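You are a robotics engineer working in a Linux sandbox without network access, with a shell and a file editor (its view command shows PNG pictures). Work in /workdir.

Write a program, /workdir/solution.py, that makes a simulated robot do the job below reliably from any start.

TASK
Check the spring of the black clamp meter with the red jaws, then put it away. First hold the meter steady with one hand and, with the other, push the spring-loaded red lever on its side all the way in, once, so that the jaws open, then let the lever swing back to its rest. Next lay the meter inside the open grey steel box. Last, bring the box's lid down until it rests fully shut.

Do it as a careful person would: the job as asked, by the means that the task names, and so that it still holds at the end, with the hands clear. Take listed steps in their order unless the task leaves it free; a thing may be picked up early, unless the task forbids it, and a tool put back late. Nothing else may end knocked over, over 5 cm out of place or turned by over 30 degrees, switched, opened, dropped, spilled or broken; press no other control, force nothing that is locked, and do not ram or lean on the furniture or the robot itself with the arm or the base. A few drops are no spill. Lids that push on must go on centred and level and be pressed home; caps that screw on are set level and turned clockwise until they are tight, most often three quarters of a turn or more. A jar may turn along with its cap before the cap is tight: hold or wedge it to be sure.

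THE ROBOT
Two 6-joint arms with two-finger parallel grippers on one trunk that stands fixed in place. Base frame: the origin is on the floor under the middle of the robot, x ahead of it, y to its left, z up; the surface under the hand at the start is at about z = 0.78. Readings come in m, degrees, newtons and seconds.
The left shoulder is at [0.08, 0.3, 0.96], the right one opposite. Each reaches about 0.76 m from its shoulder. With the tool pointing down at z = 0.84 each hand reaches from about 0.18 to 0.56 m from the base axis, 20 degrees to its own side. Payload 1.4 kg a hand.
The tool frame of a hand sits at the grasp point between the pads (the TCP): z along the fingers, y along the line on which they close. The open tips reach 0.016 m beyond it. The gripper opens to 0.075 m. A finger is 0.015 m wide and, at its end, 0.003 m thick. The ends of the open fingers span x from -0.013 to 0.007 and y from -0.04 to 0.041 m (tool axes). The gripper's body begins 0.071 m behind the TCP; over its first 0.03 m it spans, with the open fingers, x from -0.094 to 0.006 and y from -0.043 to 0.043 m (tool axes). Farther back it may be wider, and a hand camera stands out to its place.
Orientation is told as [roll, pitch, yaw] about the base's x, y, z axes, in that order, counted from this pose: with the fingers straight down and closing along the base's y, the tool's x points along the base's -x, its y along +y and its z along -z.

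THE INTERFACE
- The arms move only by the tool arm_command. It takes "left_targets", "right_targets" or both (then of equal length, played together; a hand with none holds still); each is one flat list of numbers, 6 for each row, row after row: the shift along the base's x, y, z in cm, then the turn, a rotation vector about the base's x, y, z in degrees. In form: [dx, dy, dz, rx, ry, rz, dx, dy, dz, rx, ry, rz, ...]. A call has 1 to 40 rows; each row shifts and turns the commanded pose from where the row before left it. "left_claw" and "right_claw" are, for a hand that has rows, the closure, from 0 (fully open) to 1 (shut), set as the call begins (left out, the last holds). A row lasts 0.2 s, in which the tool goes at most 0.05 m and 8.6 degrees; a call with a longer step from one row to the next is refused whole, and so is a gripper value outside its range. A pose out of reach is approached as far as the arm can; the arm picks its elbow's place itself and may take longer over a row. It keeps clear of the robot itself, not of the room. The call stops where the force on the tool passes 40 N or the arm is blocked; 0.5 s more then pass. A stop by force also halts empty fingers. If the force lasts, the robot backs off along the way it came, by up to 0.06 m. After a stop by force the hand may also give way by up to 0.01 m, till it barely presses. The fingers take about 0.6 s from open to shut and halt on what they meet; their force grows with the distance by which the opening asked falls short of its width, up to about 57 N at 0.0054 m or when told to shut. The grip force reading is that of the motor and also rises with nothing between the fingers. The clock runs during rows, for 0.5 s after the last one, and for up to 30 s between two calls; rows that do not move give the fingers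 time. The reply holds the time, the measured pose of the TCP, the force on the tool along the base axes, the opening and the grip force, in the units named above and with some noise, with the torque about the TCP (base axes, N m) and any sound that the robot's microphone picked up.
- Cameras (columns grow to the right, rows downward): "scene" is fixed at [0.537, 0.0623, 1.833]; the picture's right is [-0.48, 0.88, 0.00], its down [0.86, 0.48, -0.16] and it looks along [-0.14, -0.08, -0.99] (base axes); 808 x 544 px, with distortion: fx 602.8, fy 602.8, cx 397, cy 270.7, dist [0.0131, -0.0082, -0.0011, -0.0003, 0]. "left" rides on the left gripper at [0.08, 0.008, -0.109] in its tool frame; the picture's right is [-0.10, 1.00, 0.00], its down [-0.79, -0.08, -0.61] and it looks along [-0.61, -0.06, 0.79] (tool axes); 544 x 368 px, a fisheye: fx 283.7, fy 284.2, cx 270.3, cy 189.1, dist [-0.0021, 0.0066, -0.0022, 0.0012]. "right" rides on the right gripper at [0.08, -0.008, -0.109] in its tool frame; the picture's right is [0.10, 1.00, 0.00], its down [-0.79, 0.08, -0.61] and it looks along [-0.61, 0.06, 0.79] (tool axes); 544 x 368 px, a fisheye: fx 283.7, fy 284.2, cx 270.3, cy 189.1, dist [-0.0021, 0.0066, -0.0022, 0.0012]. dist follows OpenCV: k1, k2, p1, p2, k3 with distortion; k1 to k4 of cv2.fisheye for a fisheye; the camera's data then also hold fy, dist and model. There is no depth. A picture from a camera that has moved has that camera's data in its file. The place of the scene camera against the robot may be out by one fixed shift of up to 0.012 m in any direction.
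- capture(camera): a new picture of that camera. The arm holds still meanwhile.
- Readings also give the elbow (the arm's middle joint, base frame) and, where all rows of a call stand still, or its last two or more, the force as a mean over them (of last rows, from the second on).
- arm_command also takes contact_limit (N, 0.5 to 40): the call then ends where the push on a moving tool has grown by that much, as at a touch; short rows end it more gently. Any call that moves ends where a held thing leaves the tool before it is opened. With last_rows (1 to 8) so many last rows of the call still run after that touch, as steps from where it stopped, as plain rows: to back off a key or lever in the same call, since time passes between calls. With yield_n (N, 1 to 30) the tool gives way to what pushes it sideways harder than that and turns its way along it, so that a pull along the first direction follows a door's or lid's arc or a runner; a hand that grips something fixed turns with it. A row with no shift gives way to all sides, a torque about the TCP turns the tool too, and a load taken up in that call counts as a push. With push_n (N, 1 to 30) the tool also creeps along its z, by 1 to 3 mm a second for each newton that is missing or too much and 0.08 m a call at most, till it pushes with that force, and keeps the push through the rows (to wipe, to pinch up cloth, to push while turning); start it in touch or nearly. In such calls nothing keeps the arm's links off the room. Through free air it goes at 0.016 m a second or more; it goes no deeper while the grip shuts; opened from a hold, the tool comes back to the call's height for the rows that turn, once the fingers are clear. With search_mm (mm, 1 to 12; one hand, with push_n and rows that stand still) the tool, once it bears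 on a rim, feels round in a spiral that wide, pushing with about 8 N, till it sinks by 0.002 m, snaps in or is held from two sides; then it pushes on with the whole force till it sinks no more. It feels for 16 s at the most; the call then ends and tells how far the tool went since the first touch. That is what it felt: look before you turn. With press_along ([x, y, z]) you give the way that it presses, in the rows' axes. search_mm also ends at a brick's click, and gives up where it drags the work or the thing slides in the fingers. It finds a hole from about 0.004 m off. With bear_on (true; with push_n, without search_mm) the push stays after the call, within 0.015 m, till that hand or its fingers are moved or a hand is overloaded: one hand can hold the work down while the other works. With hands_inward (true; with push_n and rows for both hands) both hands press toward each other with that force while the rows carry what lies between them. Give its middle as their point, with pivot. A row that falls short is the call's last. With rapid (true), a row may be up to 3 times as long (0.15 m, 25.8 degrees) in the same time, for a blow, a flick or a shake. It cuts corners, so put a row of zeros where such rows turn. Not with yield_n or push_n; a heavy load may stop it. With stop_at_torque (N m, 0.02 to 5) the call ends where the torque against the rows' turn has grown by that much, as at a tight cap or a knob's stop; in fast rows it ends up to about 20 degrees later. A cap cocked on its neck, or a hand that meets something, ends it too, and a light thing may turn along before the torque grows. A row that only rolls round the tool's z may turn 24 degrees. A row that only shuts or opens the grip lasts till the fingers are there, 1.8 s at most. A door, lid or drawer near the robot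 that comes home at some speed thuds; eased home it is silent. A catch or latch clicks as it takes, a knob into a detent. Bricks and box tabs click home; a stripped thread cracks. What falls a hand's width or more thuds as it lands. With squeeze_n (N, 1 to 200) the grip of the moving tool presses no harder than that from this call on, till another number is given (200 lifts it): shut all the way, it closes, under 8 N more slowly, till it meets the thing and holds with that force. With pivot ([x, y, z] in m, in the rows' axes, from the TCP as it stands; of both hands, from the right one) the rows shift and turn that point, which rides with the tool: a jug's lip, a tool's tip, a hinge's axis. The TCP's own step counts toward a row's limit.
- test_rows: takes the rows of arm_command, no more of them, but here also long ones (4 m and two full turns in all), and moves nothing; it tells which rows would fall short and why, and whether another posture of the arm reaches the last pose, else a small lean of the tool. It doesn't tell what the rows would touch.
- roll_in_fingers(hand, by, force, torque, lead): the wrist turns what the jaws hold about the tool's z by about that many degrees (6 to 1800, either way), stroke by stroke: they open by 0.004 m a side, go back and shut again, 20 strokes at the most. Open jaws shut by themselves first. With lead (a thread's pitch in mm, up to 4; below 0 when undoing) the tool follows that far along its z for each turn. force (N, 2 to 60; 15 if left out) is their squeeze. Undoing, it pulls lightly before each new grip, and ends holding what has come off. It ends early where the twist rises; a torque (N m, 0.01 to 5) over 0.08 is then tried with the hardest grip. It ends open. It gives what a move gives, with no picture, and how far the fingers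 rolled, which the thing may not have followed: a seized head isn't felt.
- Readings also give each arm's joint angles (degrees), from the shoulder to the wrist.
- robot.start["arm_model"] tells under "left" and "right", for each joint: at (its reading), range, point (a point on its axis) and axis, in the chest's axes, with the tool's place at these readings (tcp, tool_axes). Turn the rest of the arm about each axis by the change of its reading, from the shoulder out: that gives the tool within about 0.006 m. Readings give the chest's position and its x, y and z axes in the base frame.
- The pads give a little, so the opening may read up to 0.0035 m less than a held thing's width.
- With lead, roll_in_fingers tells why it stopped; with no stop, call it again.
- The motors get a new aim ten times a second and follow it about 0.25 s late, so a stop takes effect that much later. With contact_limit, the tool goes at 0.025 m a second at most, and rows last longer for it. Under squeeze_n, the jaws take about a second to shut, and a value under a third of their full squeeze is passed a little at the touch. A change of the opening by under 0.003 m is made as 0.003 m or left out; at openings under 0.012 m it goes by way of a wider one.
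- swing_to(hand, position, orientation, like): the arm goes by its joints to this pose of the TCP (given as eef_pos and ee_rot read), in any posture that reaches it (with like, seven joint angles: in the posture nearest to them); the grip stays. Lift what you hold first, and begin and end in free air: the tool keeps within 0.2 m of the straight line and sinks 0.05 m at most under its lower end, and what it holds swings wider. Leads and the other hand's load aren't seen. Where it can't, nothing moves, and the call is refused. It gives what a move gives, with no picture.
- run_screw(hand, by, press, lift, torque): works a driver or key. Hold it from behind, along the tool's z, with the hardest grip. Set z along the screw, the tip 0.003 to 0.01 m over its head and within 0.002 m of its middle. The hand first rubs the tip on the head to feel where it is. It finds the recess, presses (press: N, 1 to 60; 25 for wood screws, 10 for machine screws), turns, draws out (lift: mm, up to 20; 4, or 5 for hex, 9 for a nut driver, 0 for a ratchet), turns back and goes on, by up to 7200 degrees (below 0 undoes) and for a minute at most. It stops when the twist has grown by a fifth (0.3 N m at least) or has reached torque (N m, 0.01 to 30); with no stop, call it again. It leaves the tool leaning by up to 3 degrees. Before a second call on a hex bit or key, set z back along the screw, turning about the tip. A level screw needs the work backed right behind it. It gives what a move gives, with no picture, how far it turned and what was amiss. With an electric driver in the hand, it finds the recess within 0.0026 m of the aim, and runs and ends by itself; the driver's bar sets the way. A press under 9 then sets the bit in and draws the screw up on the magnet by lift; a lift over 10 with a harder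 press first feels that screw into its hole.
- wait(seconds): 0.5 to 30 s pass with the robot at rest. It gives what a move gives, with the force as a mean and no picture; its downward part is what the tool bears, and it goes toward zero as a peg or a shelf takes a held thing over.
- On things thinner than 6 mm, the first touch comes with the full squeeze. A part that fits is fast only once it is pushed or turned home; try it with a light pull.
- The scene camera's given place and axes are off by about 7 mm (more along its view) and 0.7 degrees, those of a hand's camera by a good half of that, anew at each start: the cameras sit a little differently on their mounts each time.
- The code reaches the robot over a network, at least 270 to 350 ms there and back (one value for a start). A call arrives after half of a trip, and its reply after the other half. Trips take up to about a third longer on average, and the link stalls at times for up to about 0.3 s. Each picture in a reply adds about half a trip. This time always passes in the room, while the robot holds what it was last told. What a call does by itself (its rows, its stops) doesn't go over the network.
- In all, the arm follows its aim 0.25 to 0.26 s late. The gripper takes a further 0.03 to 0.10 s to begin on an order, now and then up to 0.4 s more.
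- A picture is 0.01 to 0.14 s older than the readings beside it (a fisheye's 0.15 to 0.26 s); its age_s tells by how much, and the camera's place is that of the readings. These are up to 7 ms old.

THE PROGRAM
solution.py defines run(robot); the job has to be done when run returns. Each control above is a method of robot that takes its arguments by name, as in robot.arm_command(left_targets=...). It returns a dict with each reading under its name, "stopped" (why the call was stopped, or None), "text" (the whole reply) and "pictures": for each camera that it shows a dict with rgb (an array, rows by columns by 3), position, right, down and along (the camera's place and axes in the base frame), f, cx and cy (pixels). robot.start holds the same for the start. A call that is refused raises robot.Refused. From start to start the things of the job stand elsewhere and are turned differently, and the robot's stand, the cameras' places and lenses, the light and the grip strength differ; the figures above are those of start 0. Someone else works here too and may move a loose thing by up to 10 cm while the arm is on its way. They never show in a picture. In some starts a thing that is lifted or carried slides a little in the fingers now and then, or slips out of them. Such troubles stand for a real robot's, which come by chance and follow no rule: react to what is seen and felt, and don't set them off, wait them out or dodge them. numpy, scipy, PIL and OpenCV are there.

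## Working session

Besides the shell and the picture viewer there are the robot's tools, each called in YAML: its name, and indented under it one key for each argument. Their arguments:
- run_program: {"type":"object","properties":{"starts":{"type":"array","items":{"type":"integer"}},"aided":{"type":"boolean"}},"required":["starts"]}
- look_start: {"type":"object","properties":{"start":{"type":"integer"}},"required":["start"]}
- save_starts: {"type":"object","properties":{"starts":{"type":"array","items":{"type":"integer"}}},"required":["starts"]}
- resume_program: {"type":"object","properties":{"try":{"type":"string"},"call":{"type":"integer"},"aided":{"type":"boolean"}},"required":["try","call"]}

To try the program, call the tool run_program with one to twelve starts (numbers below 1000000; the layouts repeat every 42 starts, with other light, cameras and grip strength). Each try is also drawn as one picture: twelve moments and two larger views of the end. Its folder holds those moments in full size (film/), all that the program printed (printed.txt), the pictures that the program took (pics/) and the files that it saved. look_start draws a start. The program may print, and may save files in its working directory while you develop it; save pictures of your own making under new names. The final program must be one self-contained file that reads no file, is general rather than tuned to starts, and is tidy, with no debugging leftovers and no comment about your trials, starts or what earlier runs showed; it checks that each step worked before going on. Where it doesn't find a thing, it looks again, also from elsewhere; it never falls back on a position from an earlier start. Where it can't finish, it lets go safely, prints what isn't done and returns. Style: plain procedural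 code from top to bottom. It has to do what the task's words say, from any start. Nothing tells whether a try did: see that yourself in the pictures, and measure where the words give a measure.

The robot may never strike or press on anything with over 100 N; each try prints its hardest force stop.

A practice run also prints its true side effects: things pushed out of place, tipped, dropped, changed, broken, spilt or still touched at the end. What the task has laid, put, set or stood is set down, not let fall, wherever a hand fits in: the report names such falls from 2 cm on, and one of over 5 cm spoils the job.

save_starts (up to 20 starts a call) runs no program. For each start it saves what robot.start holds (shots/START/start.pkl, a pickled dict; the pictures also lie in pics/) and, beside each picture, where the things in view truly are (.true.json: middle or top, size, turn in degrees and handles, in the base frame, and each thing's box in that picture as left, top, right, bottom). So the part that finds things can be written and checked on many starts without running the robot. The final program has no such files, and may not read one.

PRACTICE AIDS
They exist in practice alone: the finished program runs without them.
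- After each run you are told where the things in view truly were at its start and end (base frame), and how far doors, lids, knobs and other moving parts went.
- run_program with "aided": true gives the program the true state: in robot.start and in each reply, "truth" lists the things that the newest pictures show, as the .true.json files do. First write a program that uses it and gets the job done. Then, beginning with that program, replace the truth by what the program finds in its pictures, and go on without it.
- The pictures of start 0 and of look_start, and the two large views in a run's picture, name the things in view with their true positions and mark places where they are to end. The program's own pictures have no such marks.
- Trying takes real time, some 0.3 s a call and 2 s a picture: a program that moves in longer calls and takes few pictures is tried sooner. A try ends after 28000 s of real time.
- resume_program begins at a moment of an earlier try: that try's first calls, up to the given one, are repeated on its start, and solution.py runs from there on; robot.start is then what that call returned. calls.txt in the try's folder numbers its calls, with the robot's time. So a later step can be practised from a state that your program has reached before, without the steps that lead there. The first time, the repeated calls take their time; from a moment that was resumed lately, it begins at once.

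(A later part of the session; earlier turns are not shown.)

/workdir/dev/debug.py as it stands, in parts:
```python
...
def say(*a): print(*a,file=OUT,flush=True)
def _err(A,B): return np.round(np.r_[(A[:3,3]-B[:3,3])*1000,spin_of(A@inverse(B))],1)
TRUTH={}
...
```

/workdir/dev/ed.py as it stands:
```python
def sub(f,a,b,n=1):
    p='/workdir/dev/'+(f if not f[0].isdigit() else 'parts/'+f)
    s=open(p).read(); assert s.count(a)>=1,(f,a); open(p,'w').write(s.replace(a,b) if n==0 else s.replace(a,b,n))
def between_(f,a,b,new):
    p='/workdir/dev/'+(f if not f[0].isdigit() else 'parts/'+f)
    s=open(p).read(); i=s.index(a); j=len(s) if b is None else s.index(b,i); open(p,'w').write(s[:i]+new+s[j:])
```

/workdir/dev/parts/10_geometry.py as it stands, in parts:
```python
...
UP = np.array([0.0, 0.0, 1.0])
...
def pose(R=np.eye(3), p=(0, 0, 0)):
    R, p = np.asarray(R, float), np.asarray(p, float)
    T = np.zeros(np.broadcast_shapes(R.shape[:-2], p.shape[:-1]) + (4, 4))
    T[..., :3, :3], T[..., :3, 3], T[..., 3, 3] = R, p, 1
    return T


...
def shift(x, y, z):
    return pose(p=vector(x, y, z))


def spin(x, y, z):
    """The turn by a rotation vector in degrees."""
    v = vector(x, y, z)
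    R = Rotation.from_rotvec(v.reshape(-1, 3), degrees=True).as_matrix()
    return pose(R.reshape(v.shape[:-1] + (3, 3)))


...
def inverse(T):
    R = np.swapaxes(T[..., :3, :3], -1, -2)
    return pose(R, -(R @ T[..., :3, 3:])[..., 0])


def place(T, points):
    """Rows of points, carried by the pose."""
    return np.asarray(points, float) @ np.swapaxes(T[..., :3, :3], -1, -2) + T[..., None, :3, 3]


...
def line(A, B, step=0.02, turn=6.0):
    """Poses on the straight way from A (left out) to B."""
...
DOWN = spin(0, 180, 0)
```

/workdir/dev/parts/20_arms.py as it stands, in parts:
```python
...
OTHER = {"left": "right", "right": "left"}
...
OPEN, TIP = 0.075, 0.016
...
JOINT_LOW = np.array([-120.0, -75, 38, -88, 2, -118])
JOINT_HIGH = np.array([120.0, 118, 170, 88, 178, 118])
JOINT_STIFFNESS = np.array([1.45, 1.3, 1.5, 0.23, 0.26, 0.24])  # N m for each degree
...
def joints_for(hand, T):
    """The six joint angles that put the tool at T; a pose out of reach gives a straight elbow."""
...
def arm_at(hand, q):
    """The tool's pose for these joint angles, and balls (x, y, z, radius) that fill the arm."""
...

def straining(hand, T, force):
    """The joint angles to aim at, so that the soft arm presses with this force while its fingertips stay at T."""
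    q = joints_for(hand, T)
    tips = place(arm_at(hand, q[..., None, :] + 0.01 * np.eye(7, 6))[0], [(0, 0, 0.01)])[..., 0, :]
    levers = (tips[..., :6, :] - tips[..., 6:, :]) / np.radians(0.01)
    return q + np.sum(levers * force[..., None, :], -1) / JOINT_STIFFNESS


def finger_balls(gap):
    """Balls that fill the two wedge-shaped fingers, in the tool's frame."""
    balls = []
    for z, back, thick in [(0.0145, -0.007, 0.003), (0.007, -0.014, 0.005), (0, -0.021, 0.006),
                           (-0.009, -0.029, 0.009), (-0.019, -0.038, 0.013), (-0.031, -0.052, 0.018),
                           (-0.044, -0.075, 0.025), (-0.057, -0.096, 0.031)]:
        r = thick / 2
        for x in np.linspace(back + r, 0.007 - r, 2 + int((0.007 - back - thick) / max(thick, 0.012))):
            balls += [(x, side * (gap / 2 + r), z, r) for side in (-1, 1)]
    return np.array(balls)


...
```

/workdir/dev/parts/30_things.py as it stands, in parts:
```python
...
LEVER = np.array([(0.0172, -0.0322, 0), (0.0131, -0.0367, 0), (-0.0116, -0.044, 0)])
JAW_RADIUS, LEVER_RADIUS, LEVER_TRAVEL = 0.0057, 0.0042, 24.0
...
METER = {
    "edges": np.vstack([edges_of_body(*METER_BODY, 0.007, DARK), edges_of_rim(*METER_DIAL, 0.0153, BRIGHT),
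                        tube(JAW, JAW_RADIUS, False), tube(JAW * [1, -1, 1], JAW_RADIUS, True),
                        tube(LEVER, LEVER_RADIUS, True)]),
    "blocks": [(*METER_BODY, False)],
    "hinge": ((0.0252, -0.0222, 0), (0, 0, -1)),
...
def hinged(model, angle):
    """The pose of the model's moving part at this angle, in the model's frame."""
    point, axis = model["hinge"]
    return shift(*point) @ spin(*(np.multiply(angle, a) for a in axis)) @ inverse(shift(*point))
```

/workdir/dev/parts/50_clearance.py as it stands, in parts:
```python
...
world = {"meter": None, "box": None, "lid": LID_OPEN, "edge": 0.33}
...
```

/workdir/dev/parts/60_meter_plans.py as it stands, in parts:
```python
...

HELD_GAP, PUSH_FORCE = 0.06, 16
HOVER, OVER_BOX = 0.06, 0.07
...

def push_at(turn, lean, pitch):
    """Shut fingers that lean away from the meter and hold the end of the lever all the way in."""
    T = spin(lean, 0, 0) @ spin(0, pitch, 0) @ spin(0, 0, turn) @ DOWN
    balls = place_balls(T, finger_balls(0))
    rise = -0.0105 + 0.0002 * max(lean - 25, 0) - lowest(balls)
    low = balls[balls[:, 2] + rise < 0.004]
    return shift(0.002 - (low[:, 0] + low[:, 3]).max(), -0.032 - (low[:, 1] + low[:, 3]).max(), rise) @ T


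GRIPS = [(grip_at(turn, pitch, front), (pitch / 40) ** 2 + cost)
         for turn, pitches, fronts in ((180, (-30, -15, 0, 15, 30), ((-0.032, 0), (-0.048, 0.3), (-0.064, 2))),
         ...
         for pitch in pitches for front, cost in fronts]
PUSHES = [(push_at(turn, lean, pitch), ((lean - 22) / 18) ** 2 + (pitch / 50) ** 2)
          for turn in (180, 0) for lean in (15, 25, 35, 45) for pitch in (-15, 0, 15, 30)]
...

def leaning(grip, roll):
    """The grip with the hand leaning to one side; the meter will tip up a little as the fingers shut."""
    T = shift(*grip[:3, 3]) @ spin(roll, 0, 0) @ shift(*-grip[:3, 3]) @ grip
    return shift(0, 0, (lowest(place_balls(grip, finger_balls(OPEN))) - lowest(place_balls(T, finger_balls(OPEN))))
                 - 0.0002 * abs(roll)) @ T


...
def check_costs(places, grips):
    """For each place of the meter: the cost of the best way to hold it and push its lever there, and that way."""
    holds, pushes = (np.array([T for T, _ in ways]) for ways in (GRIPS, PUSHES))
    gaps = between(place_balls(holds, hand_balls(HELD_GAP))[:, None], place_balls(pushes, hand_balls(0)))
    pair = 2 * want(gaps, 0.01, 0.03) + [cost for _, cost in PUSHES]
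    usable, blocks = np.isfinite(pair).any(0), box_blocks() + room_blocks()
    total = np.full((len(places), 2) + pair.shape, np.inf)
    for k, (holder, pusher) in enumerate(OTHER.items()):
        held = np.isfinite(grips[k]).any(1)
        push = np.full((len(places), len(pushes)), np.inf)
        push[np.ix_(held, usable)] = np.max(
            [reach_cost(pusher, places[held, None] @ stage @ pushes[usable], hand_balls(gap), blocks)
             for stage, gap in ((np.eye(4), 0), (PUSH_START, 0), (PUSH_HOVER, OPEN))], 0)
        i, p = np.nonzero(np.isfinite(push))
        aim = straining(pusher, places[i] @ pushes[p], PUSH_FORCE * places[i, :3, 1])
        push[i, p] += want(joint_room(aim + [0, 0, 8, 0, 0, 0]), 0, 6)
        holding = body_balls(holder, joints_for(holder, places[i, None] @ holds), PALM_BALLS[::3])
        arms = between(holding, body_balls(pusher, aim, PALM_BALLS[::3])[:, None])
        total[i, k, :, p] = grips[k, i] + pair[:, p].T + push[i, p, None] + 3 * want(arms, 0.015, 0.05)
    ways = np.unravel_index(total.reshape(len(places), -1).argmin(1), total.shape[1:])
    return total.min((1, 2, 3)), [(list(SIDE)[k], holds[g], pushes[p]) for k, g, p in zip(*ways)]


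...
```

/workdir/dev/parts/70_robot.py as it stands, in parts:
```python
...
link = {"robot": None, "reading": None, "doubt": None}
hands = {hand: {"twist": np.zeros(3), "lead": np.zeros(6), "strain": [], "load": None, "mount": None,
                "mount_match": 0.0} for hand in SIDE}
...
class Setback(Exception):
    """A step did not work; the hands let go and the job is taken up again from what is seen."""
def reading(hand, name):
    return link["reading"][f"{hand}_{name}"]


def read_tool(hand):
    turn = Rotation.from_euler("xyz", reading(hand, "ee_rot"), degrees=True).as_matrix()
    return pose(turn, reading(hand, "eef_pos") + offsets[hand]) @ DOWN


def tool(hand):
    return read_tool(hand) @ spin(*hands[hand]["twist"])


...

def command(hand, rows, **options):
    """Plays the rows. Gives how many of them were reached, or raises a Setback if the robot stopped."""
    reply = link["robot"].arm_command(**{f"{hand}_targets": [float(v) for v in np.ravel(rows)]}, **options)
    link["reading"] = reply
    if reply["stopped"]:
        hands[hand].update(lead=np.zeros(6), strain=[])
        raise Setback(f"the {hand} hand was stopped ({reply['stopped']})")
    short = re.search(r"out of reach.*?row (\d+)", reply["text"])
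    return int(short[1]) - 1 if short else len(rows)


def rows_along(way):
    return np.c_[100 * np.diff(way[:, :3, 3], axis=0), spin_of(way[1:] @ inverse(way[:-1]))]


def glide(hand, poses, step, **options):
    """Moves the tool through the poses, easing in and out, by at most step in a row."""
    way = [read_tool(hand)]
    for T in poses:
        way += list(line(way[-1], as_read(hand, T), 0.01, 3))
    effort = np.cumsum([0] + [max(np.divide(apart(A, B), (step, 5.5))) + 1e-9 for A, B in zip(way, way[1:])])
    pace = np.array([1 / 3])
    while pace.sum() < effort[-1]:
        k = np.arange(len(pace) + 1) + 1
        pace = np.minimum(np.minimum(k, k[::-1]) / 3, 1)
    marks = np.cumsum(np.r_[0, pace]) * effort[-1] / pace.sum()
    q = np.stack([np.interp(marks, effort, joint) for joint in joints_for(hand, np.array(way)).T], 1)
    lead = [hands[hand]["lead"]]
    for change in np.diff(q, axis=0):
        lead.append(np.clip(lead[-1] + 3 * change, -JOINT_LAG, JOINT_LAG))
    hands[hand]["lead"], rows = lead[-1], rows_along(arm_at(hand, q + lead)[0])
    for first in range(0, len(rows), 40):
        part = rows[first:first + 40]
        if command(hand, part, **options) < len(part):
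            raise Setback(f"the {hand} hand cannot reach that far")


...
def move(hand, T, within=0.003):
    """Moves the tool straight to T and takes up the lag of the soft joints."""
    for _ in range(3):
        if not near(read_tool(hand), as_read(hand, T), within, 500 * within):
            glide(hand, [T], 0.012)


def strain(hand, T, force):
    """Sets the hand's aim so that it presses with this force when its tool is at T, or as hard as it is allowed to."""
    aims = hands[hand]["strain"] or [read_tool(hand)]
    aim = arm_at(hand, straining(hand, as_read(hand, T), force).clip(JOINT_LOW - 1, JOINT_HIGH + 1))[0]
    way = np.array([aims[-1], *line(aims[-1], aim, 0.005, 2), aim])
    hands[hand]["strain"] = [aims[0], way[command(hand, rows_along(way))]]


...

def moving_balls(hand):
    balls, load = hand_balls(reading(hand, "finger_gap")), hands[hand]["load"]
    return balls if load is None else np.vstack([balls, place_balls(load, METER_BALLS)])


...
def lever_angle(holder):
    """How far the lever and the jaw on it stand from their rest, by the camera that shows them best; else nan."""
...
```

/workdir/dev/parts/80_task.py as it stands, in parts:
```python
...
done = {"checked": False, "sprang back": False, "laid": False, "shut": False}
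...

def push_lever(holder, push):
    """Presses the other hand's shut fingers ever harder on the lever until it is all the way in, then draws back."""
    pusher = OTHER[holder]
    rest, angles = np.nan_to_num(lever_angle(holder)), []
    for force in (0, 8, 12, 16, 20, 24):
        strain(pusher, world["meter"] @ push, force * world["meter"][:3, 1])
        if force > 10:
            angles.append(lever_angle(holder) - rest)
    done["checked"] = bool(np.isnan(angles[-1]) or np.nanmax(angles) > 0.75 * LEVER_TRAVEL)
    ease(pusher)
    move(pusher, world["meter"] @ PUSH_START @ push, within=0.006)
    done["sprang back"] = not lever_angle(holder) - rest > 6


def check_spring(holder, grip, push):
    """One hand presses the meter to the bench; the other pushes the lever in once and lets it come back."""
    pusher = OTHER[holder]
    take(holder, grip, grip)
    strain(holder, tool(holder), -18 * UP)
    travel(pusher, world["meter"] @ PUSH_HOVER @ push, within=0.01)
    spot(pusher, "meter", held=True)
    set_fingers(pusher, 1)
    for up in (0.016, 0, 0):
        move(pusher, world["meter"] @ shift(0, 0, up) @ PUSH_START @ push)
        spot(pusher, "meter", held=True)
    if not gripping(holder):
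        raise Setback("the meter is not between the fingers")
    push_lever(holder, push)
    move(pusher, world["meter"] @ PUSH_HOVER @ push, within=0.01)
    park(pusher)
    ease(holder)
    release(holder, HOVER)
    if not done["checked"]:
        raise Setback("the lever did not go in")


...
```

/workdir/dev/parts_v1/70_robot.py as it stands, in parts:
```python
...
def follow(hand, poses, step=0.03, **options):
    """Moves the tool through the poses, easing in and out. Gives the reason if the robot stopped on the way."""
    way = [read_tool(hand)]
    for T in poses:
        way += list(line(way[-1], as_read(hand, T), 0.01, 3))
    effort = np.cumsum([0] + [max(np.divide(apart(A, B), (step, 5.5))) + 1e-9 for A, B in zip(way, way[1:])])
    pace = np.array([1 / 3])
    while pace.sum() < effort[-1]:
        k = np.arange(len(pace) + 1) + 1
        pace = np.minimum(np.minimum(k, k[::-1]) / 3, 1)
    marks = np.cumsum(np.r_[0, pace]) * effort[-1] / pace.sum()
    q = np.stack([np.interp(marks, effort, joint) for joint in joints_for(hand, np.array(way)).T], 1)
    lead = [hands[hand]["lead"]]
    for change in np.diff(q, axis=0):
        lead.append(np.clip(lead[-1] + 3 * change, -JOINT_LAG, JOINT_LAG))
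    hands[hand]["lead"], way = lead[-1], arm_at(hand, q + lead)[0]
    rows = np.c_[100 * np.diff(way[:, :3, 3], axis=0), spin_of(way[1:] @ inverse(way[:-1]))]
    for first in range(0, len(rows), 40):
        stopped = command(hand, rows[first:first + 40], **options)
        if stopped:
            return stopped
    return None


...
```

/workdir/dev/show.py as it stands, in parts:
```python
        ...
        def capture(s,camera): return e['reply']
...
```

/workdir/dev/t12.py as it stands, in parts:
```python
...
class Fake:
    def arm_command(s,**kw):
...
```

View /workdir/view/c1.png

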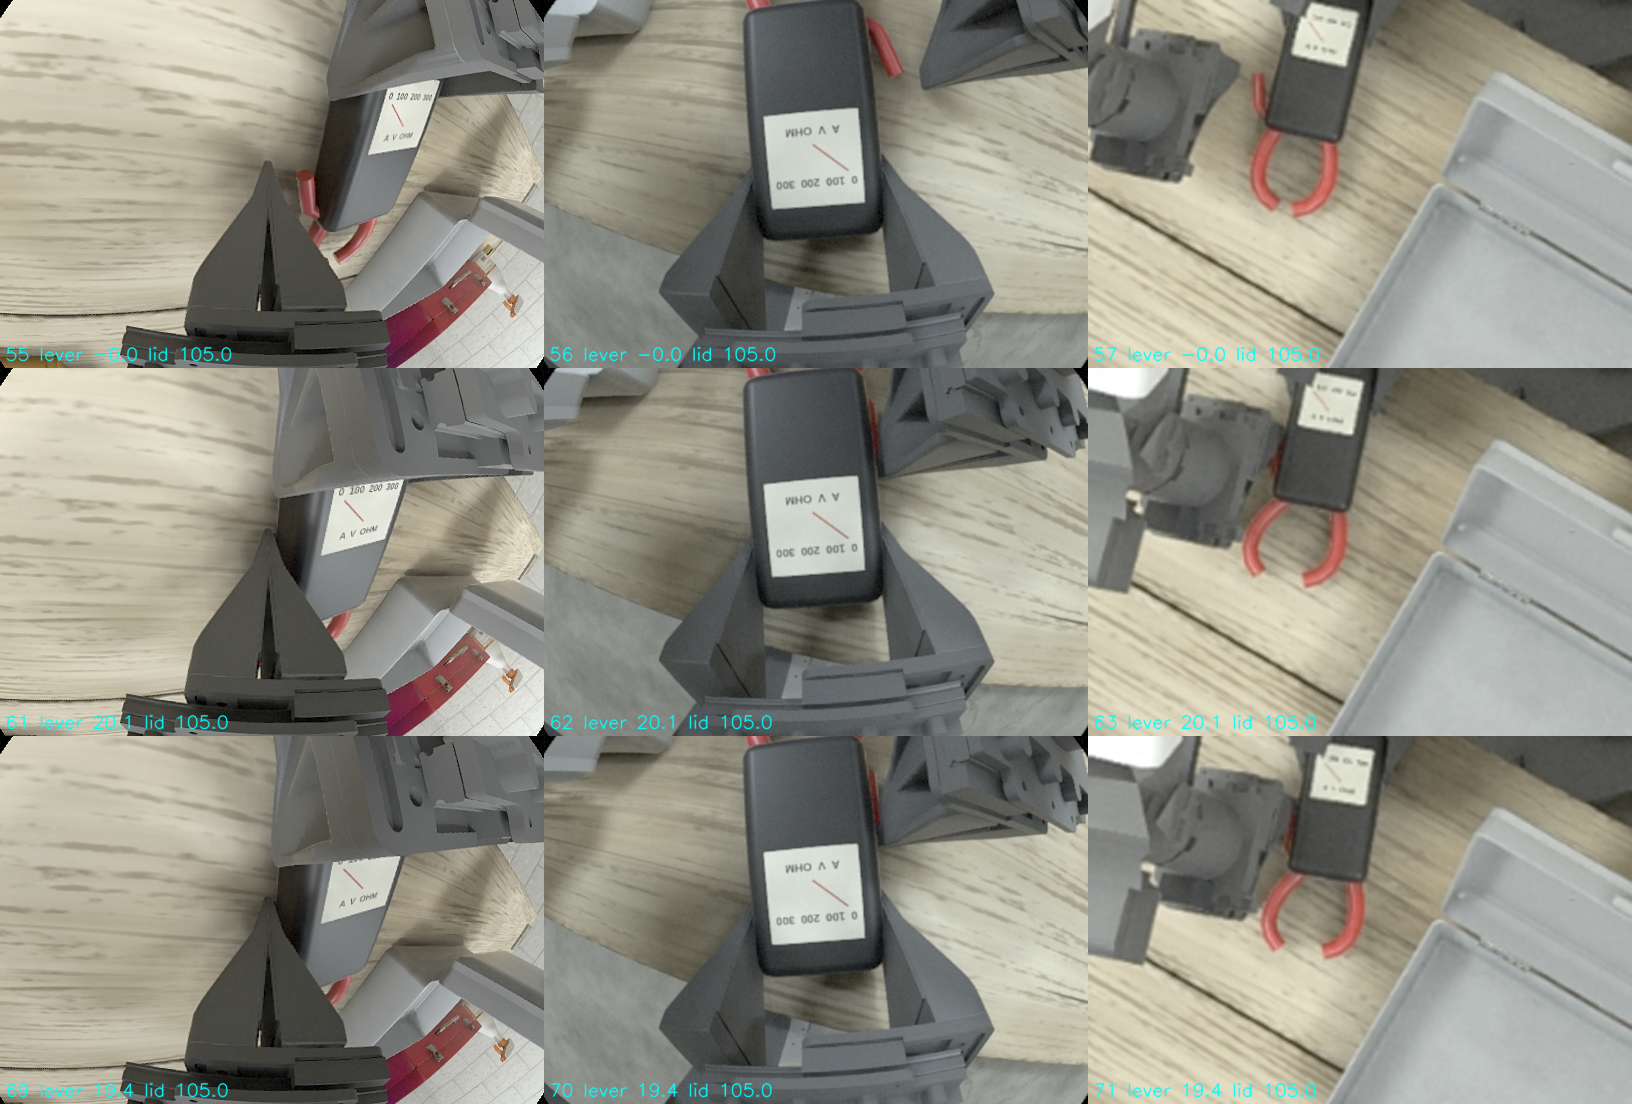

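```bash
cd /workdir/dev; cat lib.py | head -30; cat > t25.py <<'E'
from lib import *
zs=np.r_[np.linspace(0.016,-0.013,20),np.linspace(-0.016,-0.044,8)]
back=np.interp(-zs,[-0.016,0,0.027,0.044],[-0.007,-0.02,-0.04,-0.07]);th=np.interp(-zs,[-0.016,0,0.013,0.029,0.044],[0.0026,0.0048,0.007,0.0137,0.0204])
P=[]
for z,b,t in zip(zs,back,th):
    for x in np.linspace(b,0.007,int((0.007-b)/0.0015)+2): P+=[(x,t,z),(x,-t,z)]
    for y in np.linspace(-t,t,7): P+=[(b,y,z),(0.007,y,z)]
P=np.array(P)
L=place(hinged(METER,24),LEVER);ax=np.vstack([np.linspace(L[0],L[1],5),np.linspace(L[1],L[2],26)])
def touch(p):
    # slide along +y: distances to lever and body
    q=p[abs(p[:,2])<LEVER_RADIUS]
    if not len(q): return None
    yl=np.interp(q[:,0],ax[::-1,0],ax[::-1,1],left=np.nan,right=np.nan)-np.sqrt(LEVER_RADIUS**2-q[:,2]**2)
    d=yl-q[:,1]
    if np.all(np.isnan(d)): return None
    k=np.nanargmin(d)
    b=p[(abs(p[:,2])<0.015)&(p[:,0]<0.0283)]
    return d[k],(-0.0298-b[:,1]).min()-d[k],q[k,0],q[k,2]
def make(yaw,lean,pitch,depth,cx):
    T=spin(lean,0,0)@spin(0,pitch,0)@spin(0,0,yaw)@DOWN
    p=place(T,P);T=shift(0,0,-depth-p[:,2].min())@T;p=place(T,P)
    q=p[abs(p[:,2]-0.001)<0.001];lead=q[np.argmax(q[:,1]+0.13*q[:,0])]
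    return shift(cx-lead[0],-0.034-lead[1],0)@T
rng=np.random.default_rng(0);E=rng.normal(0,1,(60,6))*[0.003,0,0.002,3.5,3.5,3.5]
def score(T):
    A=[];X=[]
    for e in E:
        U=shift(*(T[:3,3]+e[:3]))@spin(*e[3:])@pose(T[:3,:3]);r=touch(place(U,P))
        if r is None: A.append(0);X.append(0);continue
        A.append(24+min(0,np.degrees(r[1]/(0.0252-r[2]))));X.append(r[2])
    return np.mean(np.array(A)>23),np.percentile(A,10),np.percentile(X,90)
if __name__=='__main__':
  for cx in (-0.003,):
    for pitch in (-15,0,15,30):
        print('pitch',pitch,'cx',cx)
        for yaw in range(-180,180,20):
            print('%5d'%yaw,' | '.join('%.2f %4.1f %3.0f'%(a,b,1000*c) for a,b,c in (score(make(yaw,lean,pitch,0.007,cx)) for lean in (-5,5,15,25,35))))
E
python t25.py
```

```text
import glob,os,pickle,json,warnings,time
warnings.simplefilter('ignore')
for f in sorted(glob.glob('/workdir/dev/parts/*.py')): exec(compile(open(f).read(),f,'exec'))
np.set_printoptions(precision=4,suppress=True,linewidth=170)
STARTS=sorted(int(d) for d in os.listdir('/workdir/shots') if os.path.exists(f'/workdir/shots/{d}/start.pkl'))
def load(s):
    st=pickle.load(open(f'/workdir/shots/{s}/start.pkl','rb'))
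    T=json.load(open(f'/workdir/shots/{s}/pics/000_scene.true.json'))['things']
    return (st,)+true_poses(T)
def true_poses(T):
    m=[t for t in T if t['name']=='clamp meter'];b=[t for t in T if t['name']=='cash box' and 'centre' in t]
    return (shift(*m[0]['centre'])@spin(0,0,m[0]['yaw']) if m else None),(shift(*b[0]['centre'][:2],TABLE)@spin(0,0,b[0]['yaw']) if b else None)
def d_tool(r,h): return pose(Rotation.from_euler('xyz',r[h+'_ee_rot'],degrees=True).as_matrix(),r[h+'_eef_pos'])@DOWN
def d_cam(p): return pose(Rotation.from_matrix(np.array([p['right'],p['down'],p['along']]).T).as_matrix(),p['position'])
def d_view(r,pic,cam,cov=True):
    B=[]
    for h in SIDE:
        q=np.delete(r[h+'_joint angles'],2);g=r[h+'_finger_gap']
        if h==cam:
            if cov: B.append(place_balls(d_tool(r,h),np.vstack([finger_balls(g),PALM_BALLS]))+[0,0,0,0.004])
        else: B.append(body_balls(h,q,hand_balls(g))+[0,0,0,0.012])
    return make_view(pic,d_cam(pic),np.vstack(B))
def draw(view,items,sc=1,mask=True):
    im=view['rgb'][:,:,::-1].copy()
    if mask: im[view['reach']<FAR]=im[view['reach']<FAR]*0.7+np.array([60,0,0])
    im=cv2.resize(im,None,fx=sc,fy=sc,interpolation=cv2.INTER_CUBIC)
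    for model,T,a,col in items:
        p,mv,c,n,_=outline(view,model,T,a)
        for u,v in project(view,place(inverse(view['camera'])@T,posed(model,p,mv,a))):
            cv2.circle(im,(int((u+.5)*sc*8-4),int((v+.5)*sc*8-4)),8,col,-1,cv2.LINE_AA,3)
pitch -15 cx -0.003
 -180 0.23 13.5   2 | 0.72 19.4   2 | 0.95 24.0   2 | 0.98 24.0   2 | 0.95 24.0   1
 -160 0.65 21.6   2 | 1.00 24.0   2 | 1.00 24.0   2 | 1.00 24.0   2 | 1.00 24.0   1
 -140 0.77 22.1   2 | 1.00 24.0   2 | 1.00 24.0   2 | 1.00 24.0   1 | 1.00 24.0   0
 -120 0.93 23.3   2 | 1.00 24.0   2 | 1.00 24.0   2 | 1.00 24.0   2 | 0.98 24.0   1
 -100 0.97 24.0   6 | 1.00 24.0   5 | 1.00 24.0   2 | 1.00 24.0  -3 | 1.00 24.0   1
  -80 0.98 24.0   2 | 1.00 24.0   2 | 1.00 24.0   1 | 1.00 24.0   1 | 1.00 24.0   1
  -60 0.95 23.5   2 | 1.00 24.0   1 | 1.00 24.0   2 | 1.00 24.0   1 | 1.00 24.0   1
  -40 0.82 22.5   1 | 1.00 24.0   1 | 1.00 24.0   2 | 1.00 24.0   2 | 1.00 24.0   1
  -20 0.68 21.5   2 | 1.00 24.0   2 | 1.00 24.0   2 | 1.00 24.0   2 | 0.98 24.0   2
    0 0.38 18.5   1 | 0.95 23.9   2 | 1.00 24.0   1 | 0.98 24.0   0 | 0.95 24.0   2
   20 0.03 15.1   1 | 0.53 20.8   1 | 1.00 24.0   1 | 1.00 24.0   1 | 1.00 24.0   1
   40 0.00  8.3   1 | 0.03 15.6   1 | 0.53 20.7   1 | 1.00 24.0   1 | 1.00 24.0   0
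   60 0.00  2.0   1 | 0.00 10.7   1 | 0.10 17.7   1 | 0.80 22.5   1 | 0.95 24.0   1
   80 0.00 -0.1   1 | 0.00  8.5   1 | 0.02 14.9   1 | 0.45 20.6   1 | 0.93 24.0   1
  100 0.00 -2.7   3 | 0.00  5.2   5 | 0.00 13.3   4 | 0.32 19.5   1 | 0.93 23.7   0
  120 0.00  0.0   1 | 0.00  7.6   1 | 0.00 14.5   1 | 0.43 20.0   1 | 0.98 24.0   1
  140 0.00  3.1   1 | 0.00 10.7   1 | 0.10 16.9   1 | 0.75 22.1   2 | 1.00 24.0   2
  160 0.00  9.5   1 | 0.10 15.9   2 | 0.73 21.3   3 | 0.98 24.0   3 | 1.00 24.0   3
pitch 0 cx -0.003
 -180 0.43 18.4   1 | 0.95 24.0   1 | 1.00 24.0   1 | 1.00 24.0   1 | 0.98 24.0   1
 -160 0.72 21.7   1 | 1.00 24.0   1 | 1.00 24.0   1 | 1.00 24.0   1 | 1.00 24.0   1
 -140 0.80 22.3   1 | 1.00 24.0   1 | 1.00 24.0   1 | 1.00 24.0   1 | 1.00 24.0   1
 -120 0.97 23.7   1 | 1.00 24.0   1 | 1.00 24.0   1 | 1.00 24.0   1 | 0.98 24.0   2
 -100 0.98 24.0   5 | 1.00 24.0   4 | 1.00 24.0   3 | 1.00 24.0   3 | 0.98 24.0   5
  -80 0.98 24.0   1 | 1.00 24.0   1 | 1.00 24.0   1 | 1.00 24.0   1 | 0.98 24.0   1
  -60 0.95 23.6   1 | 1.00 24.0   1 | 1.00 24.0   1 | 1.00 24.0   1 | 0.98 24.0   1
  -40 0.82 22.7   1 | 1.00 24.0   1 | 1.00 24.0   1 | 1.00 24.0   1 | 1.00 24.0   1
  -20 0.68 21.7   1 | 1.00 24.0   1 | 1.00 24.0   1 | 1.00 24.0   1 | 1.00 24.0   1
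    0 0.45 19.9   2 | 0.98 24.0   1 | 0.98 24.0   1 | 0.98 24.0   0 | 0.97 24.0   0
   20 0.03 12.4   2 | 0.28 18.9   2 | 0.97 24.0   2 | 1.00 24.0   1 | 1.00 24.0   1
   40 0.00  5.7   2 | 0.03 13.4   2 | 0.30 19.2   1 | 0.97 24.0   2 | 1.00 24.0   1
   60 0.00  1.6   2 | 0.00 10.1   2 | 0.05 17.1  -1 | 0.73 21.9   1 | 0.98 24.0   2
   80 0.00 -2.3   5 | 0.00  7.7   5 | 0.02 15.1   0 | 0.52 20.9   5 | 0.95 24.0   6
  100 0.00  0.8   1 | 0.00  9.1   1 | 0.03 15.7   1 | 0.52 21.0   1 | 0.95 24.0   1
  120 0.00  2.5   1 | 0.00 10.7   1 | 0.05 16.6   1 | 0.77 21.9   1 | 0.97 24.0   1
  140 0.00  6.8   1 | 0.00 14.1   1 | 0.28 19.8   2 | 0.97 24.0   1 | 1.00 24.0   1
  160 0.00 13.6   2 | 0.32 19.6   2 | 0.95 24.0   2 | 1.00 24.0   2 | 1.00 24.0   2
pitch 15 cx -0.003
 -180 0.45 20.8   1 | 1.00 24.0   1 | 1.00 24.0   1 | 1.00 24.0   1 | 0.98 24.0   2
 -160 0.65 21.4   1 | 1.00 24.0   1 | 1.00 24.0   1 | 1.00 24.0   1 | 0.98 24.0   1
 -140 0.82 22.4   1 | 1.00 24.0   1 | 1.00 24.0   1 | 1.00 24.0   1 | 1.00 24.0   1
 -120 0.93 23.5   1 | 1.00 24.0   1 | 1.00 24.0   1 | 1.00 24.0   1 | 1.00 24.0   2
 -100 0.98 24.0   6 | 1.00 24.0   6 | 1.00 24.0   3 | 1.00 24.0   1 | 1.00 24.0   1
  -80 0.98 24.0   1 | 1.00 24.0   1 | 1.00 24.0   0 | 1.00 24.0   1 | 1.00 24.0   1
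  -60 0.92 23.2   1 | 1.00 24.0   1 | 1.00 24.0   1 | 1.00 24.0   1 | 0.98 24.0   2
  -40 0.77 22.0   1 | 1.00 24.0   1 | 1.00 24.0   1 | 1.00 24.0   1 | 1.00 24.0   2
  -20 0.68 21.5   1 | 1.00 24.0   1 | 1.00 24.0   1 | 1.00 24.0   2 | 1.00 24.0   6
    0 0.23 16.1   4 | 0.92 23.3   2 | 1.00 24.0   2 | 1.00 24.0   2 | 1.00 24.0   2
   20 0.02  5.2   5 | 0.10 15.4   3 | 0.63 21.2   3 | 1.00 24.0   3 | 1.00 24.0   1
   40 0.00  0.8   4 | 0.00  9.3   2 | 0.10 16.3   1 | 0.72 21.6   2 | 1.00 24.0   2
   60 0.00 -2.4   3 | 0.00  7.0   3 | 0.03 14.4   0 | 0.30 19.5   1 | 0.98 24.0   3
   80 0.00 -1.7   3 | 0.00  4.9   6 | 0.03 14.2   2 | 0.32 19.6   1 | 0.98 24.0   2
  100 0.00 -1.7   2 | 0.00  8.0   2 | 0.03 14.7   1 | 0.47 20.4   1 | 0.93 24.0   1
  120 0.00  2.1   1 | 0.00 10.8   1 | 0.07 17.0   1 | 0.83 22.6   1 | 0.97 24.0   2
  140 0.00  8.9   1 | 0.02 15.9   1 | 0.50 21.4   2 | 1.00 24.0   1 | 1.00 24.0   2
  160 0.02 15.3   1 | 0.43 21.2   1 | 0.98 24.0   1 | 1.00 24.0   3 | 1.00 24.0   6
pitch 30 cx -0.003
 -180 0.47 20.3   2 | 0.98 24.0   1 | 1.00 24.0   1 | 1.00 24.0   1 | 0.98 24.0   0
 -160 0.55 20.6   1 | 1.00 24.0   1 | 1.00 24.0   1 | 1.00 24.0   0 | 0.98 24.0   0
 -140 0.75 21.9   1 | 1.00 24.0   1 | 1.00 24.0   1 | 1.00 24.0   1 | 0.98 24.0   1
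 -120 0.92 23.4   1 | 1.00 24.0   1 | 1.00 24.0   1 | 1.00 24.0   1 | 1.00 24.0   2
 -100 0.98 24.0   6 | 1.00 24.0   7 | 1.00 24.0   5 | 1.00 24.0   5 | 1.00 24.0   2
  -80 0.97 24.0   1 | 1.00 24.0   1 | 1.00 24.0   1 | 1.00 24.0   0 | 0.65 19.7   1
  -60 0.80 22.2   1 | 1.00 24.0   1 | 1.00 24.0   1 | 1.00 24.0   1 | 0.72 21.3   1
  -40 0.68 21.1   2 | 1.00 24.0   1 | 1.00 24.0   2 | 1.00 24.0   2 | 0.97 24.0   2
  -20 0.57 19.9   2 | 1.00 24.0   2 | 1.00 24.0   5 | 1.00 24.0   6 | 1.00 24.0   3
    0 0.02  0.4   7 | 0.20 11.9   7 | 0.58 19.6   5 | 0.98 24.0   3 | 1.00 24.0   3
   20 0.00 -16.6   8 | 0.03  0.9   6 | 0.15 12.4   6 | 0.52 19.3   5 | 0.98 24.0   4
   40 0.00 -19.6   7 | 0.00 -1.0   6 | 0.02  9.3   4 | 0.12 16.3   3 | 0.75 21.4   3
   60 0.00 -22.8   7 | 0.00 -3.4   7 | 0.00  8.6   6 | 0.08 16.1   5 | 0.75 21.9   4
   80 0.00 -21.5   7 | 0.00  0.1   4 | 0.02  9.1   4 | 0.10 16.5   3 | 0.75 21.7   2
  100 0.00 -7.5   3 | 0.00  4.9   3 | 0.02 12.9   2 | 0.18 18.4   1 | 0.83 22.6   2
  120 0.00  1.2   2 | 0.00 10.4   2 | 0.05 17.0   1 | 0.68 21.1   1 | 0.95 24.0   1
  140 0.00  9.3   0 | 0.05 16.4   1 | 0.58 21.2   1 | 1.00 24.0   2 | 1.00 24.0   2
  160 0.03 16.3   1 | 0.62 21.7   3 | 1.00 24.0   5 | 1.00 24.0   5 | 1.00 24.0   4
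```

```bash
cd /workdir/dev; cp -r parts parts_v2; cat t11.py; cat > e1.py <<'E'
from ed import *
between_('60_meter_plans.py','def push_at','GRIPS =','''def push_at(turn, lean, pitch):
    """Shut fingers whose straight edge holds the middle of the lever all the way in, and what speaks against them."""
    T = spin(lean, 0, 0) @ spin(0, pitch, 0) @ spin(0, 0, turn) @ DOWN
    edge, corner, heel = place(T, [(0.0035, 0, 0.009), (0.007, 0, TIP), (-0.007, 0, TIP)])
    drop = max(corner[2] - heel[2], 0)
    cost = ((lean - 14) / 16) ** 2 + (pitch / 50) ** 2 + (drop / 0.005) ** 2
    return shift(-0.005 - edge[0], -0.0365 - edge[1], drop / 2 - 0.008 - corner[2]) @ T, cost


''')
between_('60_meter_plans.py','PUSHES =','def leaning','''PUSHES = [push_at(turn, lean, pitch)
          for turn in range(-165, 0, 30) for lean in (6, 18, 30) for pitch in (-15, 0, 15, 30)]
PUSH_START, PUSH_HOVER = shift(0.009, -0.028, 0), shift(0.009, -0.055, 0.05)


''')
sub('60_meter_plans.py','PUSH_FORCE = 0.06, 16','PUSH_FORCE = 0.06, 14')
E
python e1.py; python t11.py
```

```text
from lib import *
import sys
def edge_of(s):
    st=load(s)[0];e=bench_edge(d_view(st,st['pictures']['scene'],'scene'))
    return 0.247+0.05*round((e-0.247)/0.05)
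def edge_old(s):
    T=json.load(open(f'/workdir/shots/{s}/pics/000_left.true.json'))['things']+json.load(open(f'/workdir/shots/{s}/pics/000_right.true.json'))['things']+json.load(open(f'/workdir/shots/{s}/pics/000_scene.true.json'))['things']
    c=[t['centre'][0] for t in T if t['name']=='wooden bit case']
    return c[0]-0.48 if c else 0.33
def gname(G): return [i for i,(g,_) in enumerate(GRIPS) if np.allclose(g,G)][0]
def pname(G): return [i for i,(g,_) in enumerate(PUSHES) if np.allclose(g,G)][0]
if __name__=='__main__':
  for s in [int(a) for a in sys.argv[1:]] or STARTS:
    st,M,B=load(s)
    if M is None: print(s,'no meter');continue
    world.update(meter=M,box=B,edge=edge_of(s));checked=False;out=[];t=time.time()
    for n in range(7):
        step=next_step(checked)
        if step is None: out.append('NONE');break
        if step[0]=='check':
            checked=True;out.append('check %s g%d p%d %.1f'%(step[1][0],gname(step[2]),pname(step[3]),step[-1]))
        else:
            world['meter']=P=step[4];boxed=in_box(P)
            if boxed: P=inverse(B)@P
            out.append('%s g%d%s %s(%.2f %.2f %d %d) %.1f'%(step[1][0],gname(step[3]),'' if np.allclose(step[2],step[3]) else '~%d'%apart(step[2],step[3])[1],'BOX' if boxed else '',P[0,3],P[1,3],yaw_of(P),tilt_of(P),step[-1]))
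            if boxed: break
    print(s,'e%.2f M(%.2f %.2f %d) B(%.2f %.2f %d)'%(world['edge'],M[0,3],M[1,3],yaw_of(M),B[0,3],B[1,3],yaw_of(B)),' | '.join(out),'%.0fs'%(time.time()-t),flush=True)
0 e0.35 M(0.50 -0.25 83) B(0.57 0.15 89) r g6 (0.41 -0.22 150 0) 8.1 | check r g9 p27 8.0 | r g6 (0.41 -0.10 165 0) 3.7 | l g0 BOX(0.00 0.00 160 8) 2.1 5s
2 e0.30 M(0.40 -0.28 75) B(0.45 0.07 -10) r g6 (0.36 -0.25 150 0) 4.9 | check r g10 p19 4.9 | r g6 BOX(0.02 -0.02 -9 0) 1.6 5s
3 e0.40 M(0.54 -0.21 -119) B(0.53 0.06 -50) r g0 (0.44 -0.22 180 0) 12.0 | check r g7 p23 10.2 | r g3 (0.48 -0.17 -59 0) 5.0 | l g15 BOX(0.00 0.00 0 0) 2.8 2s
4 e0.30 M(0.52 -0.14 139) B(0.54 0.12 166) r g0 (0.36 -0.27 150 0) 8.8 | check r g10 p27 6.8 | r g3 (0.40 -0.15 -45 0) 3.2 | l g17 BOX(0.00 0.00 180 0) 1.1 7s
5 e0.30 M(0.38 -0.10 -9) B(0.50 0.21 59) l g17 (0.38 -0.10 -120 0) 5.3 | check l g10 p19 4.5 | l g6 BOX(0.00 0.00 180 0) 1.0 11s
6 e0.30 M(0.50 -0.08 116) B(0.41 0.22 -34) r g19 (0.36 -0.07 105 0) 5.2 | check r g10 p27 4.4 | l g3 BOX(0.00 0.00 180 0) 0.7 11s
7 e0.30 M(0.45 -0.18 -176) B(0.53 0.02 -69) r g0~12 (0.36 -0.27 150 0) 13.4 | check r g10 p19 6.2 | r g6 (0.38 -0.15 -75 0) 3.0 | l g17 BOX(0.00 0.00 0 0) 1.4 7s
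8 e0.35 M(0.49 -0.23 10) B(0.53 0.13 122) r g15 (0.45 -0.10 15 0) 10.6 | check l g12 p65 7.2 | l g15~6 BOX(0.00 0.00 180 0) 3.4 3s
9 e0.35 M(0.46 -0.13 92) B(0.49 0.17 78) r g19 (0.45 -0.07 15 0) 6.8 | check l g12 p65 5.5 | l g6 BOX(0.00 0.00 0 0) 1.7 5s
10 e0.30 M(0.44 -0.09 135) B(0.39 0.25 -91) r g6 (0.36 -0.07 -135 0) 4.1 | check l g10 p19 4.0 | l g3 BOX(0.00 0.00 180 0) 0.5 12s
11 e0.30 M(0.37 -0.17 59) B(0.41 0.08 -101) r g19 (0.40 -0.20 0 0) 7.1 | check l g13 p26 5.9 | r g17 BOX(0.00 0.00 180 0) 1.1 4s
12 e0.30 M(0.36 -0.25 -131) B(0.40 0.20 -88) r g6 (0.36 -0.15 150 0) 5.3 | check r g10 p19 5.2 | l g0 BOX(0.00 0.00 170 0) 1.9 9s
13 e0.30 M(0.52 -0.23 43) B(0.48 0.07 -151) r g19 (0.40 -0.22 -45 0) 8.6 | l g15 (0.38 0.28 -75 0) 6.3 | check l g10 p19 4.0 | l g3 BOX(0.00 0.00 0 0) 0.5 5s
14 e0.35 M(0.60 -0.15 -34) B(0.56 0.14 -7) r g15 (0.45 -0.05 15 0) 7.6 | check l g12 p65 5.1 | l g17 BOX(0.00 0.00 0 0) 1.1 6s
15 e0.35 M(0.49 -0.17 73) B(0.48 0.29 179) r g6 (0.41 -0.10 -105 0) 6.3 | check l g10 p19 5.3 | l g17 BOX(0.00 0.00 180 0) 1.2 8s
16 e0.40 M(0.54 -0.07 39) B(0.48 0.18 95) r g17 (0.50 -0.05 15 0) 11.4 | check l g13 p25 9.9 | l g15 BOX(0.00 0.00 180 0) 2.4 3s
17 e0.45 M(0.54 -0.23 -170) B(0.58 0.14 29) r g0 (0.49 -0.22 180 0) 20.3 | check r g5 p23 18.6 | r g3 (0.51 -0.22 89 0) 8.0 | r g17 (0.55 -0.10 -30 0) 6.3 | l g15 BOX(0.00 0.00 0 0) 2.8 2s
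18 e0.30 M(0.40 -0.07 142) B(0.54 0.17 89) r g19 (0.42 -0.07 15 0) 5.9 | check l g12 p65 4.9 | l g17 BOX(0.00 0.00 180 0) 1.1 8s
19 e0.35 M(0.47 -0.14 126) B(0.50 0.15 -101) r g6 (0.41 -0.20 135 0) 7.0 | check r g10 p27 6.9 | r g6 (0.43 -0.07 150 0) 3.3 | l g0 BOX(0.00 0.00 -170 0) 1.7 6s
20 e0.30 M(0.35 -0.19 -108) B(0.47 0.08 -174) r g0 (0.36 -0.25 89 0) 11.3 | r g19 (0.40 -0.20 0 0) 7.6 | check l g13 p26 6.4 | r g17 BOX(0.01 0.00 180 0) 1.6 5s
21 e0.25 M(0.39 -0.30 112) B(0.48 0.17 -99) r g6 (0.31 -0.10 180 0) 4.5 | check r g10 p19 4.3 | l g3 BOX(0.00 0.00 180 0) 0.5 12s
22 e0.40 M(0.44 -0.26 75) B(0.56 0.29 89) r g3 (0.46 -0.05 -105 0) 6.7 | check l g7 p19 6.2 | l g6 BOX(0.02 -0.02 0 8) 2.5 5s
23 e0.25 M(0.47 -0.07 46) B(0.36 0.23 -73) r g19 (0.31 -0.10 135 0) 4.7 | check r g10 p19 3.9 | l g3 BOX(0.00 0.00 180 0) 0.5 14s
24 e0.40 M(0.49 -0.19 -103) B(0.54 0.25 174) r g6 (0.46 -0.25 165 0) 8.3 | check r g7 p23 8.2 | r g6 (0.46 -0.05 105 0) 3.3 | l g0 BOX(0.00 0.00 -9 0) 1.7 5s
25 e0.40 M(0.52 -0.19 18) B(0.56 0.21 148) r g19 (0.52 -0.20 89 0) 10.4 | r g6 (0.46 -0.25 165 0) 8.3 | check r g7 p23 8.3 | r g6 (0.46 -0.05 119 0) 3.4 | l g0 BOX(0.00 0.00 -10 0) 1.7 6s
26 e0.25 M(0.37 -0.18 87) B(0.36 0.23 -106) r g6 (0.31 -0.10 105 0) 4.5 | check r g12 p26 4.4 | l g3 BOX(0.00 0.00 0 0) 0.6 13s
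27 e0.35 M(0.55 -0.21 -59) B(0.55 0.17 5) r g6 (0.41 -0.10 119 0) 5.7 | check r g10 p27 5.5 | l g0 BOX(0.00 0.00 170 0) 1.7 6s
28 e0.40 M(0.53 -0.11 -10) B(0.61 0.13 109) r g19~6 (0.50 -0.15 105 0) 15.8 | r g6 (0.44 -0.22 180 0) 11.8 | check r g7 p23 11.1 | r g3 (0.48 -0.17 -59 0) 5.9 | l g15 BOX(0.00 -0.02 180 8) 3.7 4s
29 e0.30 M(0.53 -0.15 174) B(0.49 0.18 -6) r g0 (0.36 -0.10 -135 0) 6.3 | check l g10 p19 4.3 | l g3 BOX(0.00 0.00 180 0) 0.8 11s
30 e0.30 M(0.41 -0.10 57) B(0.54 0.16 -35) r g19 (0.42 -0.02 15 0) 5.4 | check l g12 p65 4.8 | l g19 BOX(0.00 0.00 0 0) 0.9 12s
31 e0.45 M(0.52 -0.16 -51) B(0.56 0.17 -114) r g6 (0.55 -0.10 -45 0) 16.3 | check l g15 p71 15.7 | l g15 BOX(0.00 0.00 170 0) 3.5 2s
32 e0.30 M(0.41 -0.18 -76) B(0.48 0.18 89) r g19 (0.42 -0.07 15 0) 5.5 | check l g12 p65 4.9 | l g17 BOX(0.00 0.00 180 0) 1.1 7s
33 e0.35 M(0.53 -0.25 -55) B(0.47 0.14 -161) r g19 (0.45 -0.12 15 0) 9.0 | check l g12 p65 7.4 | r g15 BOX(0.00 0.00 180 0) 2.3 3s
34 e0.25 M(0.32 -0.23 18) B(0.51 0.09 -29) r g19 (0.37 -0.07 15 0) 5.3 | check l g12 p65 4.6 | l g19 BOX(0.00 0.00 0 0) 0.9 12s
35 e0.35 M(0.54 -0.29 152) B(0.57 0.19 -100) r g3 (0.39 -0.05 180 0) 7.0 | check r g7 p19 5.5 | l g3 BOX(0.00 0.00 -10 8) 1.3 7s
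36 e0.35 M(0.49 -0.18 -141) B(0.46 0.15 -100) r g3 (0.41 -0.22 135 0) 7.3 | check r g10 p27 6.9 | r g6 (0.41 -0.10 165 0) 3.3 | l g0 BOX(0.00 0.00 -170 0) 1.7 5s
37 e0.30 M(0.36 -0.21 58) B(0.51 0.09 -24) r g19 (0.42 -0.07 15 0) 6.0 | check l g12 p65 4.9 | l g17 BOX(0.00 0.00 0 0) 1.1 7s
38 e0.35 M(0.47 -0.29 -84) B(0.53 -0.00 -179) r g3 (0.47 -0.30 75 0) 12.6 | r g15 (0.45 0.20 45 0) 9.9 | l g19 (0.45 0.25 -75 0) 5.6 | check l g10 p19 4.9 | l g17 BOX(0.02 0.00 180 0) 1.6 5s
39 e0.25 M(0.41 -0.28 164) B(0.42 0.06 37) r g3 (0.31 -0.30 150 0) 5.5 | check r g10 p19 5.1 | r g0 BOX(0.00 0.00 170 0) 1.7 4s
```

```bash
cd /workdir/dev; cat > e2.py <<'E'
from ed import *
between_('70_robot.py','def command','def rows_along','''def command(hand, rows, **options):
    """Plays the rows. Raises a Setback if the robot stopped or a row fell short."""
    reply = link["robot"].arm_command(**{f"{hand}_targets": [float(v) for v in np.ravel(rows)]}, **options)
    link["reading"], state = reply, hands[hand]
    if reply["stopped"]:
        state.update(lead=np.zeros(6), slack=None)
        raise Setback(f"the {hand} hand was stopped ({reply['stopped']})")
    short = re.search(r"out of reach.*?row (\\d+)", reply["text"])
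    for row in rows[:int(short[1]) - 1] if short else rows:
        state["aim"] = pose((spin(*row[3:]) @ state["aim"])[:3, :3], state["aim"][:3, 3] + row[:3] / 100)
    if short:
        raise Setback(f"the {hand} hand cannot reach that far")


''')
sub('70_robot.py','''        part = rows[first:first + 40]
        if command(hand, part, **options) < len(part):
            raise Setback(f"the {hand} hand cannot reach that far")
''','''        command(hand, rows[first:first + 40], **options)
''')
between_('70_robot.py','def strain','def moving_balls','''def brace(hand):
    """Notes the aim at which the hand presses on nothing, before it begins to."""
    hands[hand].update(slack=read_tool(hand), aim=read_tool(hand))


def aim_at(hand, T):
    command(hand, rows_along(np.array([hands[hand]["aim"], *line(hands[hand]["aim"], T, 0.005, 2)])))


def press(hand, force, point):
    """Makes the braced hand stay where it is and press with this force at this point, as far as its joints allow."""
    aim_at(hand, arm_at(hand, straining(hand, hands[hand]["slack"], force, point).clip(JOINT_LOW, JOINT_HIGH))[0])


def ease(hand):
    slack, hands[hand]["slack"] = hands[hand]["slack"], None
    if slack is not None:
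        aim_at(hand, slack)


''')
sub('70_robot.py','"strain": [], ','"aim": np.eye(4), "slack": None, ')
between_('20_arms.py','def straining','def finger_balls','''def straining(hand, T, force, point):
    """The joint angles to aim at, so that the soft arm presses with this force at this point while it stays at T."""
    q = joints_for(hand, T)
    carried = arm_at(hand, q[..., None, :] + 0.01 * np.eye(7, 6))[0] @ inverse(T)[..., None, :, :]
    points = place(carried, point[..., None, None, :])[..., 0, :]
    levers = (points[..., :6, :] - points[..., 6:, :]) / np.radians(0.01)
    return q + np.sum(levers * force[..., None, :], -1) / JOINT_STIFFNESS


''')
sub('60_meter_plans.py','PUSH_FORCE * places[i, :3, 1])','PUSH_FORCE * places[i, :3, 1], place(places[i], LEVER)[:, 2])')
between_('80_task.py','def push_lever','def check_spring','''def push_lever(holder, push):
    """Presses the other hand's shut fingers ever harder on the lever until it is all the way in, then draws back."""
    pusher = OTHER[holder]
    rest, angles = np.nan_to_num(lever_angle(holder)), []
    brace(pusher)
    for _ in range(20):
        short = (push - inverse(world["meter"]) @ tool(pusher))[1, 3] - 0.005
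        glide(pusher, [world["meter"] @ shift(0.5 * np.clip(short, 0, 0.018), -short, 0) @ push], 0.004)
        probe(pusher, push)
        if -np.dot(reading(pusher, "force"), world["meter"][:3, 1]) > PUSH_FORCE or short < -0.018:
            break
    angles.append(lever_angle(holder) - rest)
    done["checked"] = bool(np.isnan(angles[-1]) or np.nanmax(angles) > 0.75 * LEVER_TRAVEL)
    ease(pusher)
    move(pusher, world["meter"] @ PUSH_START @ push, within=0.006)
    done["sprang back"] = not lever_angle(holder) - rest > 6


''')
sub('80_task.py','    strain(holder, tool(holder), -18 * UP)\n','    brace(holder)\n    press(holder, -18 * UP, tool(holder)[:3, 3])\n')
E
python e2.py; cat > exp10.py <<'E'
def probe(pusher,push):
    link['robot'].capture(camera='scene')
    M=world['meter'];T=inverse(M)@tool(pusher);R=M[:3,:3]
    if 'M0' not in TRUTH: TRUTH['M0']=TRUTH['meter']
    e=_err(T,push);d=_err(inverse(TRUTH['M0'])@TRUTH['meter'],np.eye(4))
    say('PUSH lever %4.1f'%TRUTH['lever'],'err',np.round(e).astype(int),'F',np.round(-np.array(reading(pusher,'force'))@R).astype(int),'meter',np.round(d[[0,1,2,5]]).astype(int),'tilt',TRUTH['tilt'],'hF',np.round(-np.array(reading(OTHER[pusher],'force'))@R).astype(int))
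_cs=check_spring
def check_spring(*a):
    try: _cs(*a)
    except Setback as e: say('  !!',e)
    if 'M0' in TRUTH: done['shut']=True
E
python build.py exp10.py debug.py
```

```text
(no output)
```

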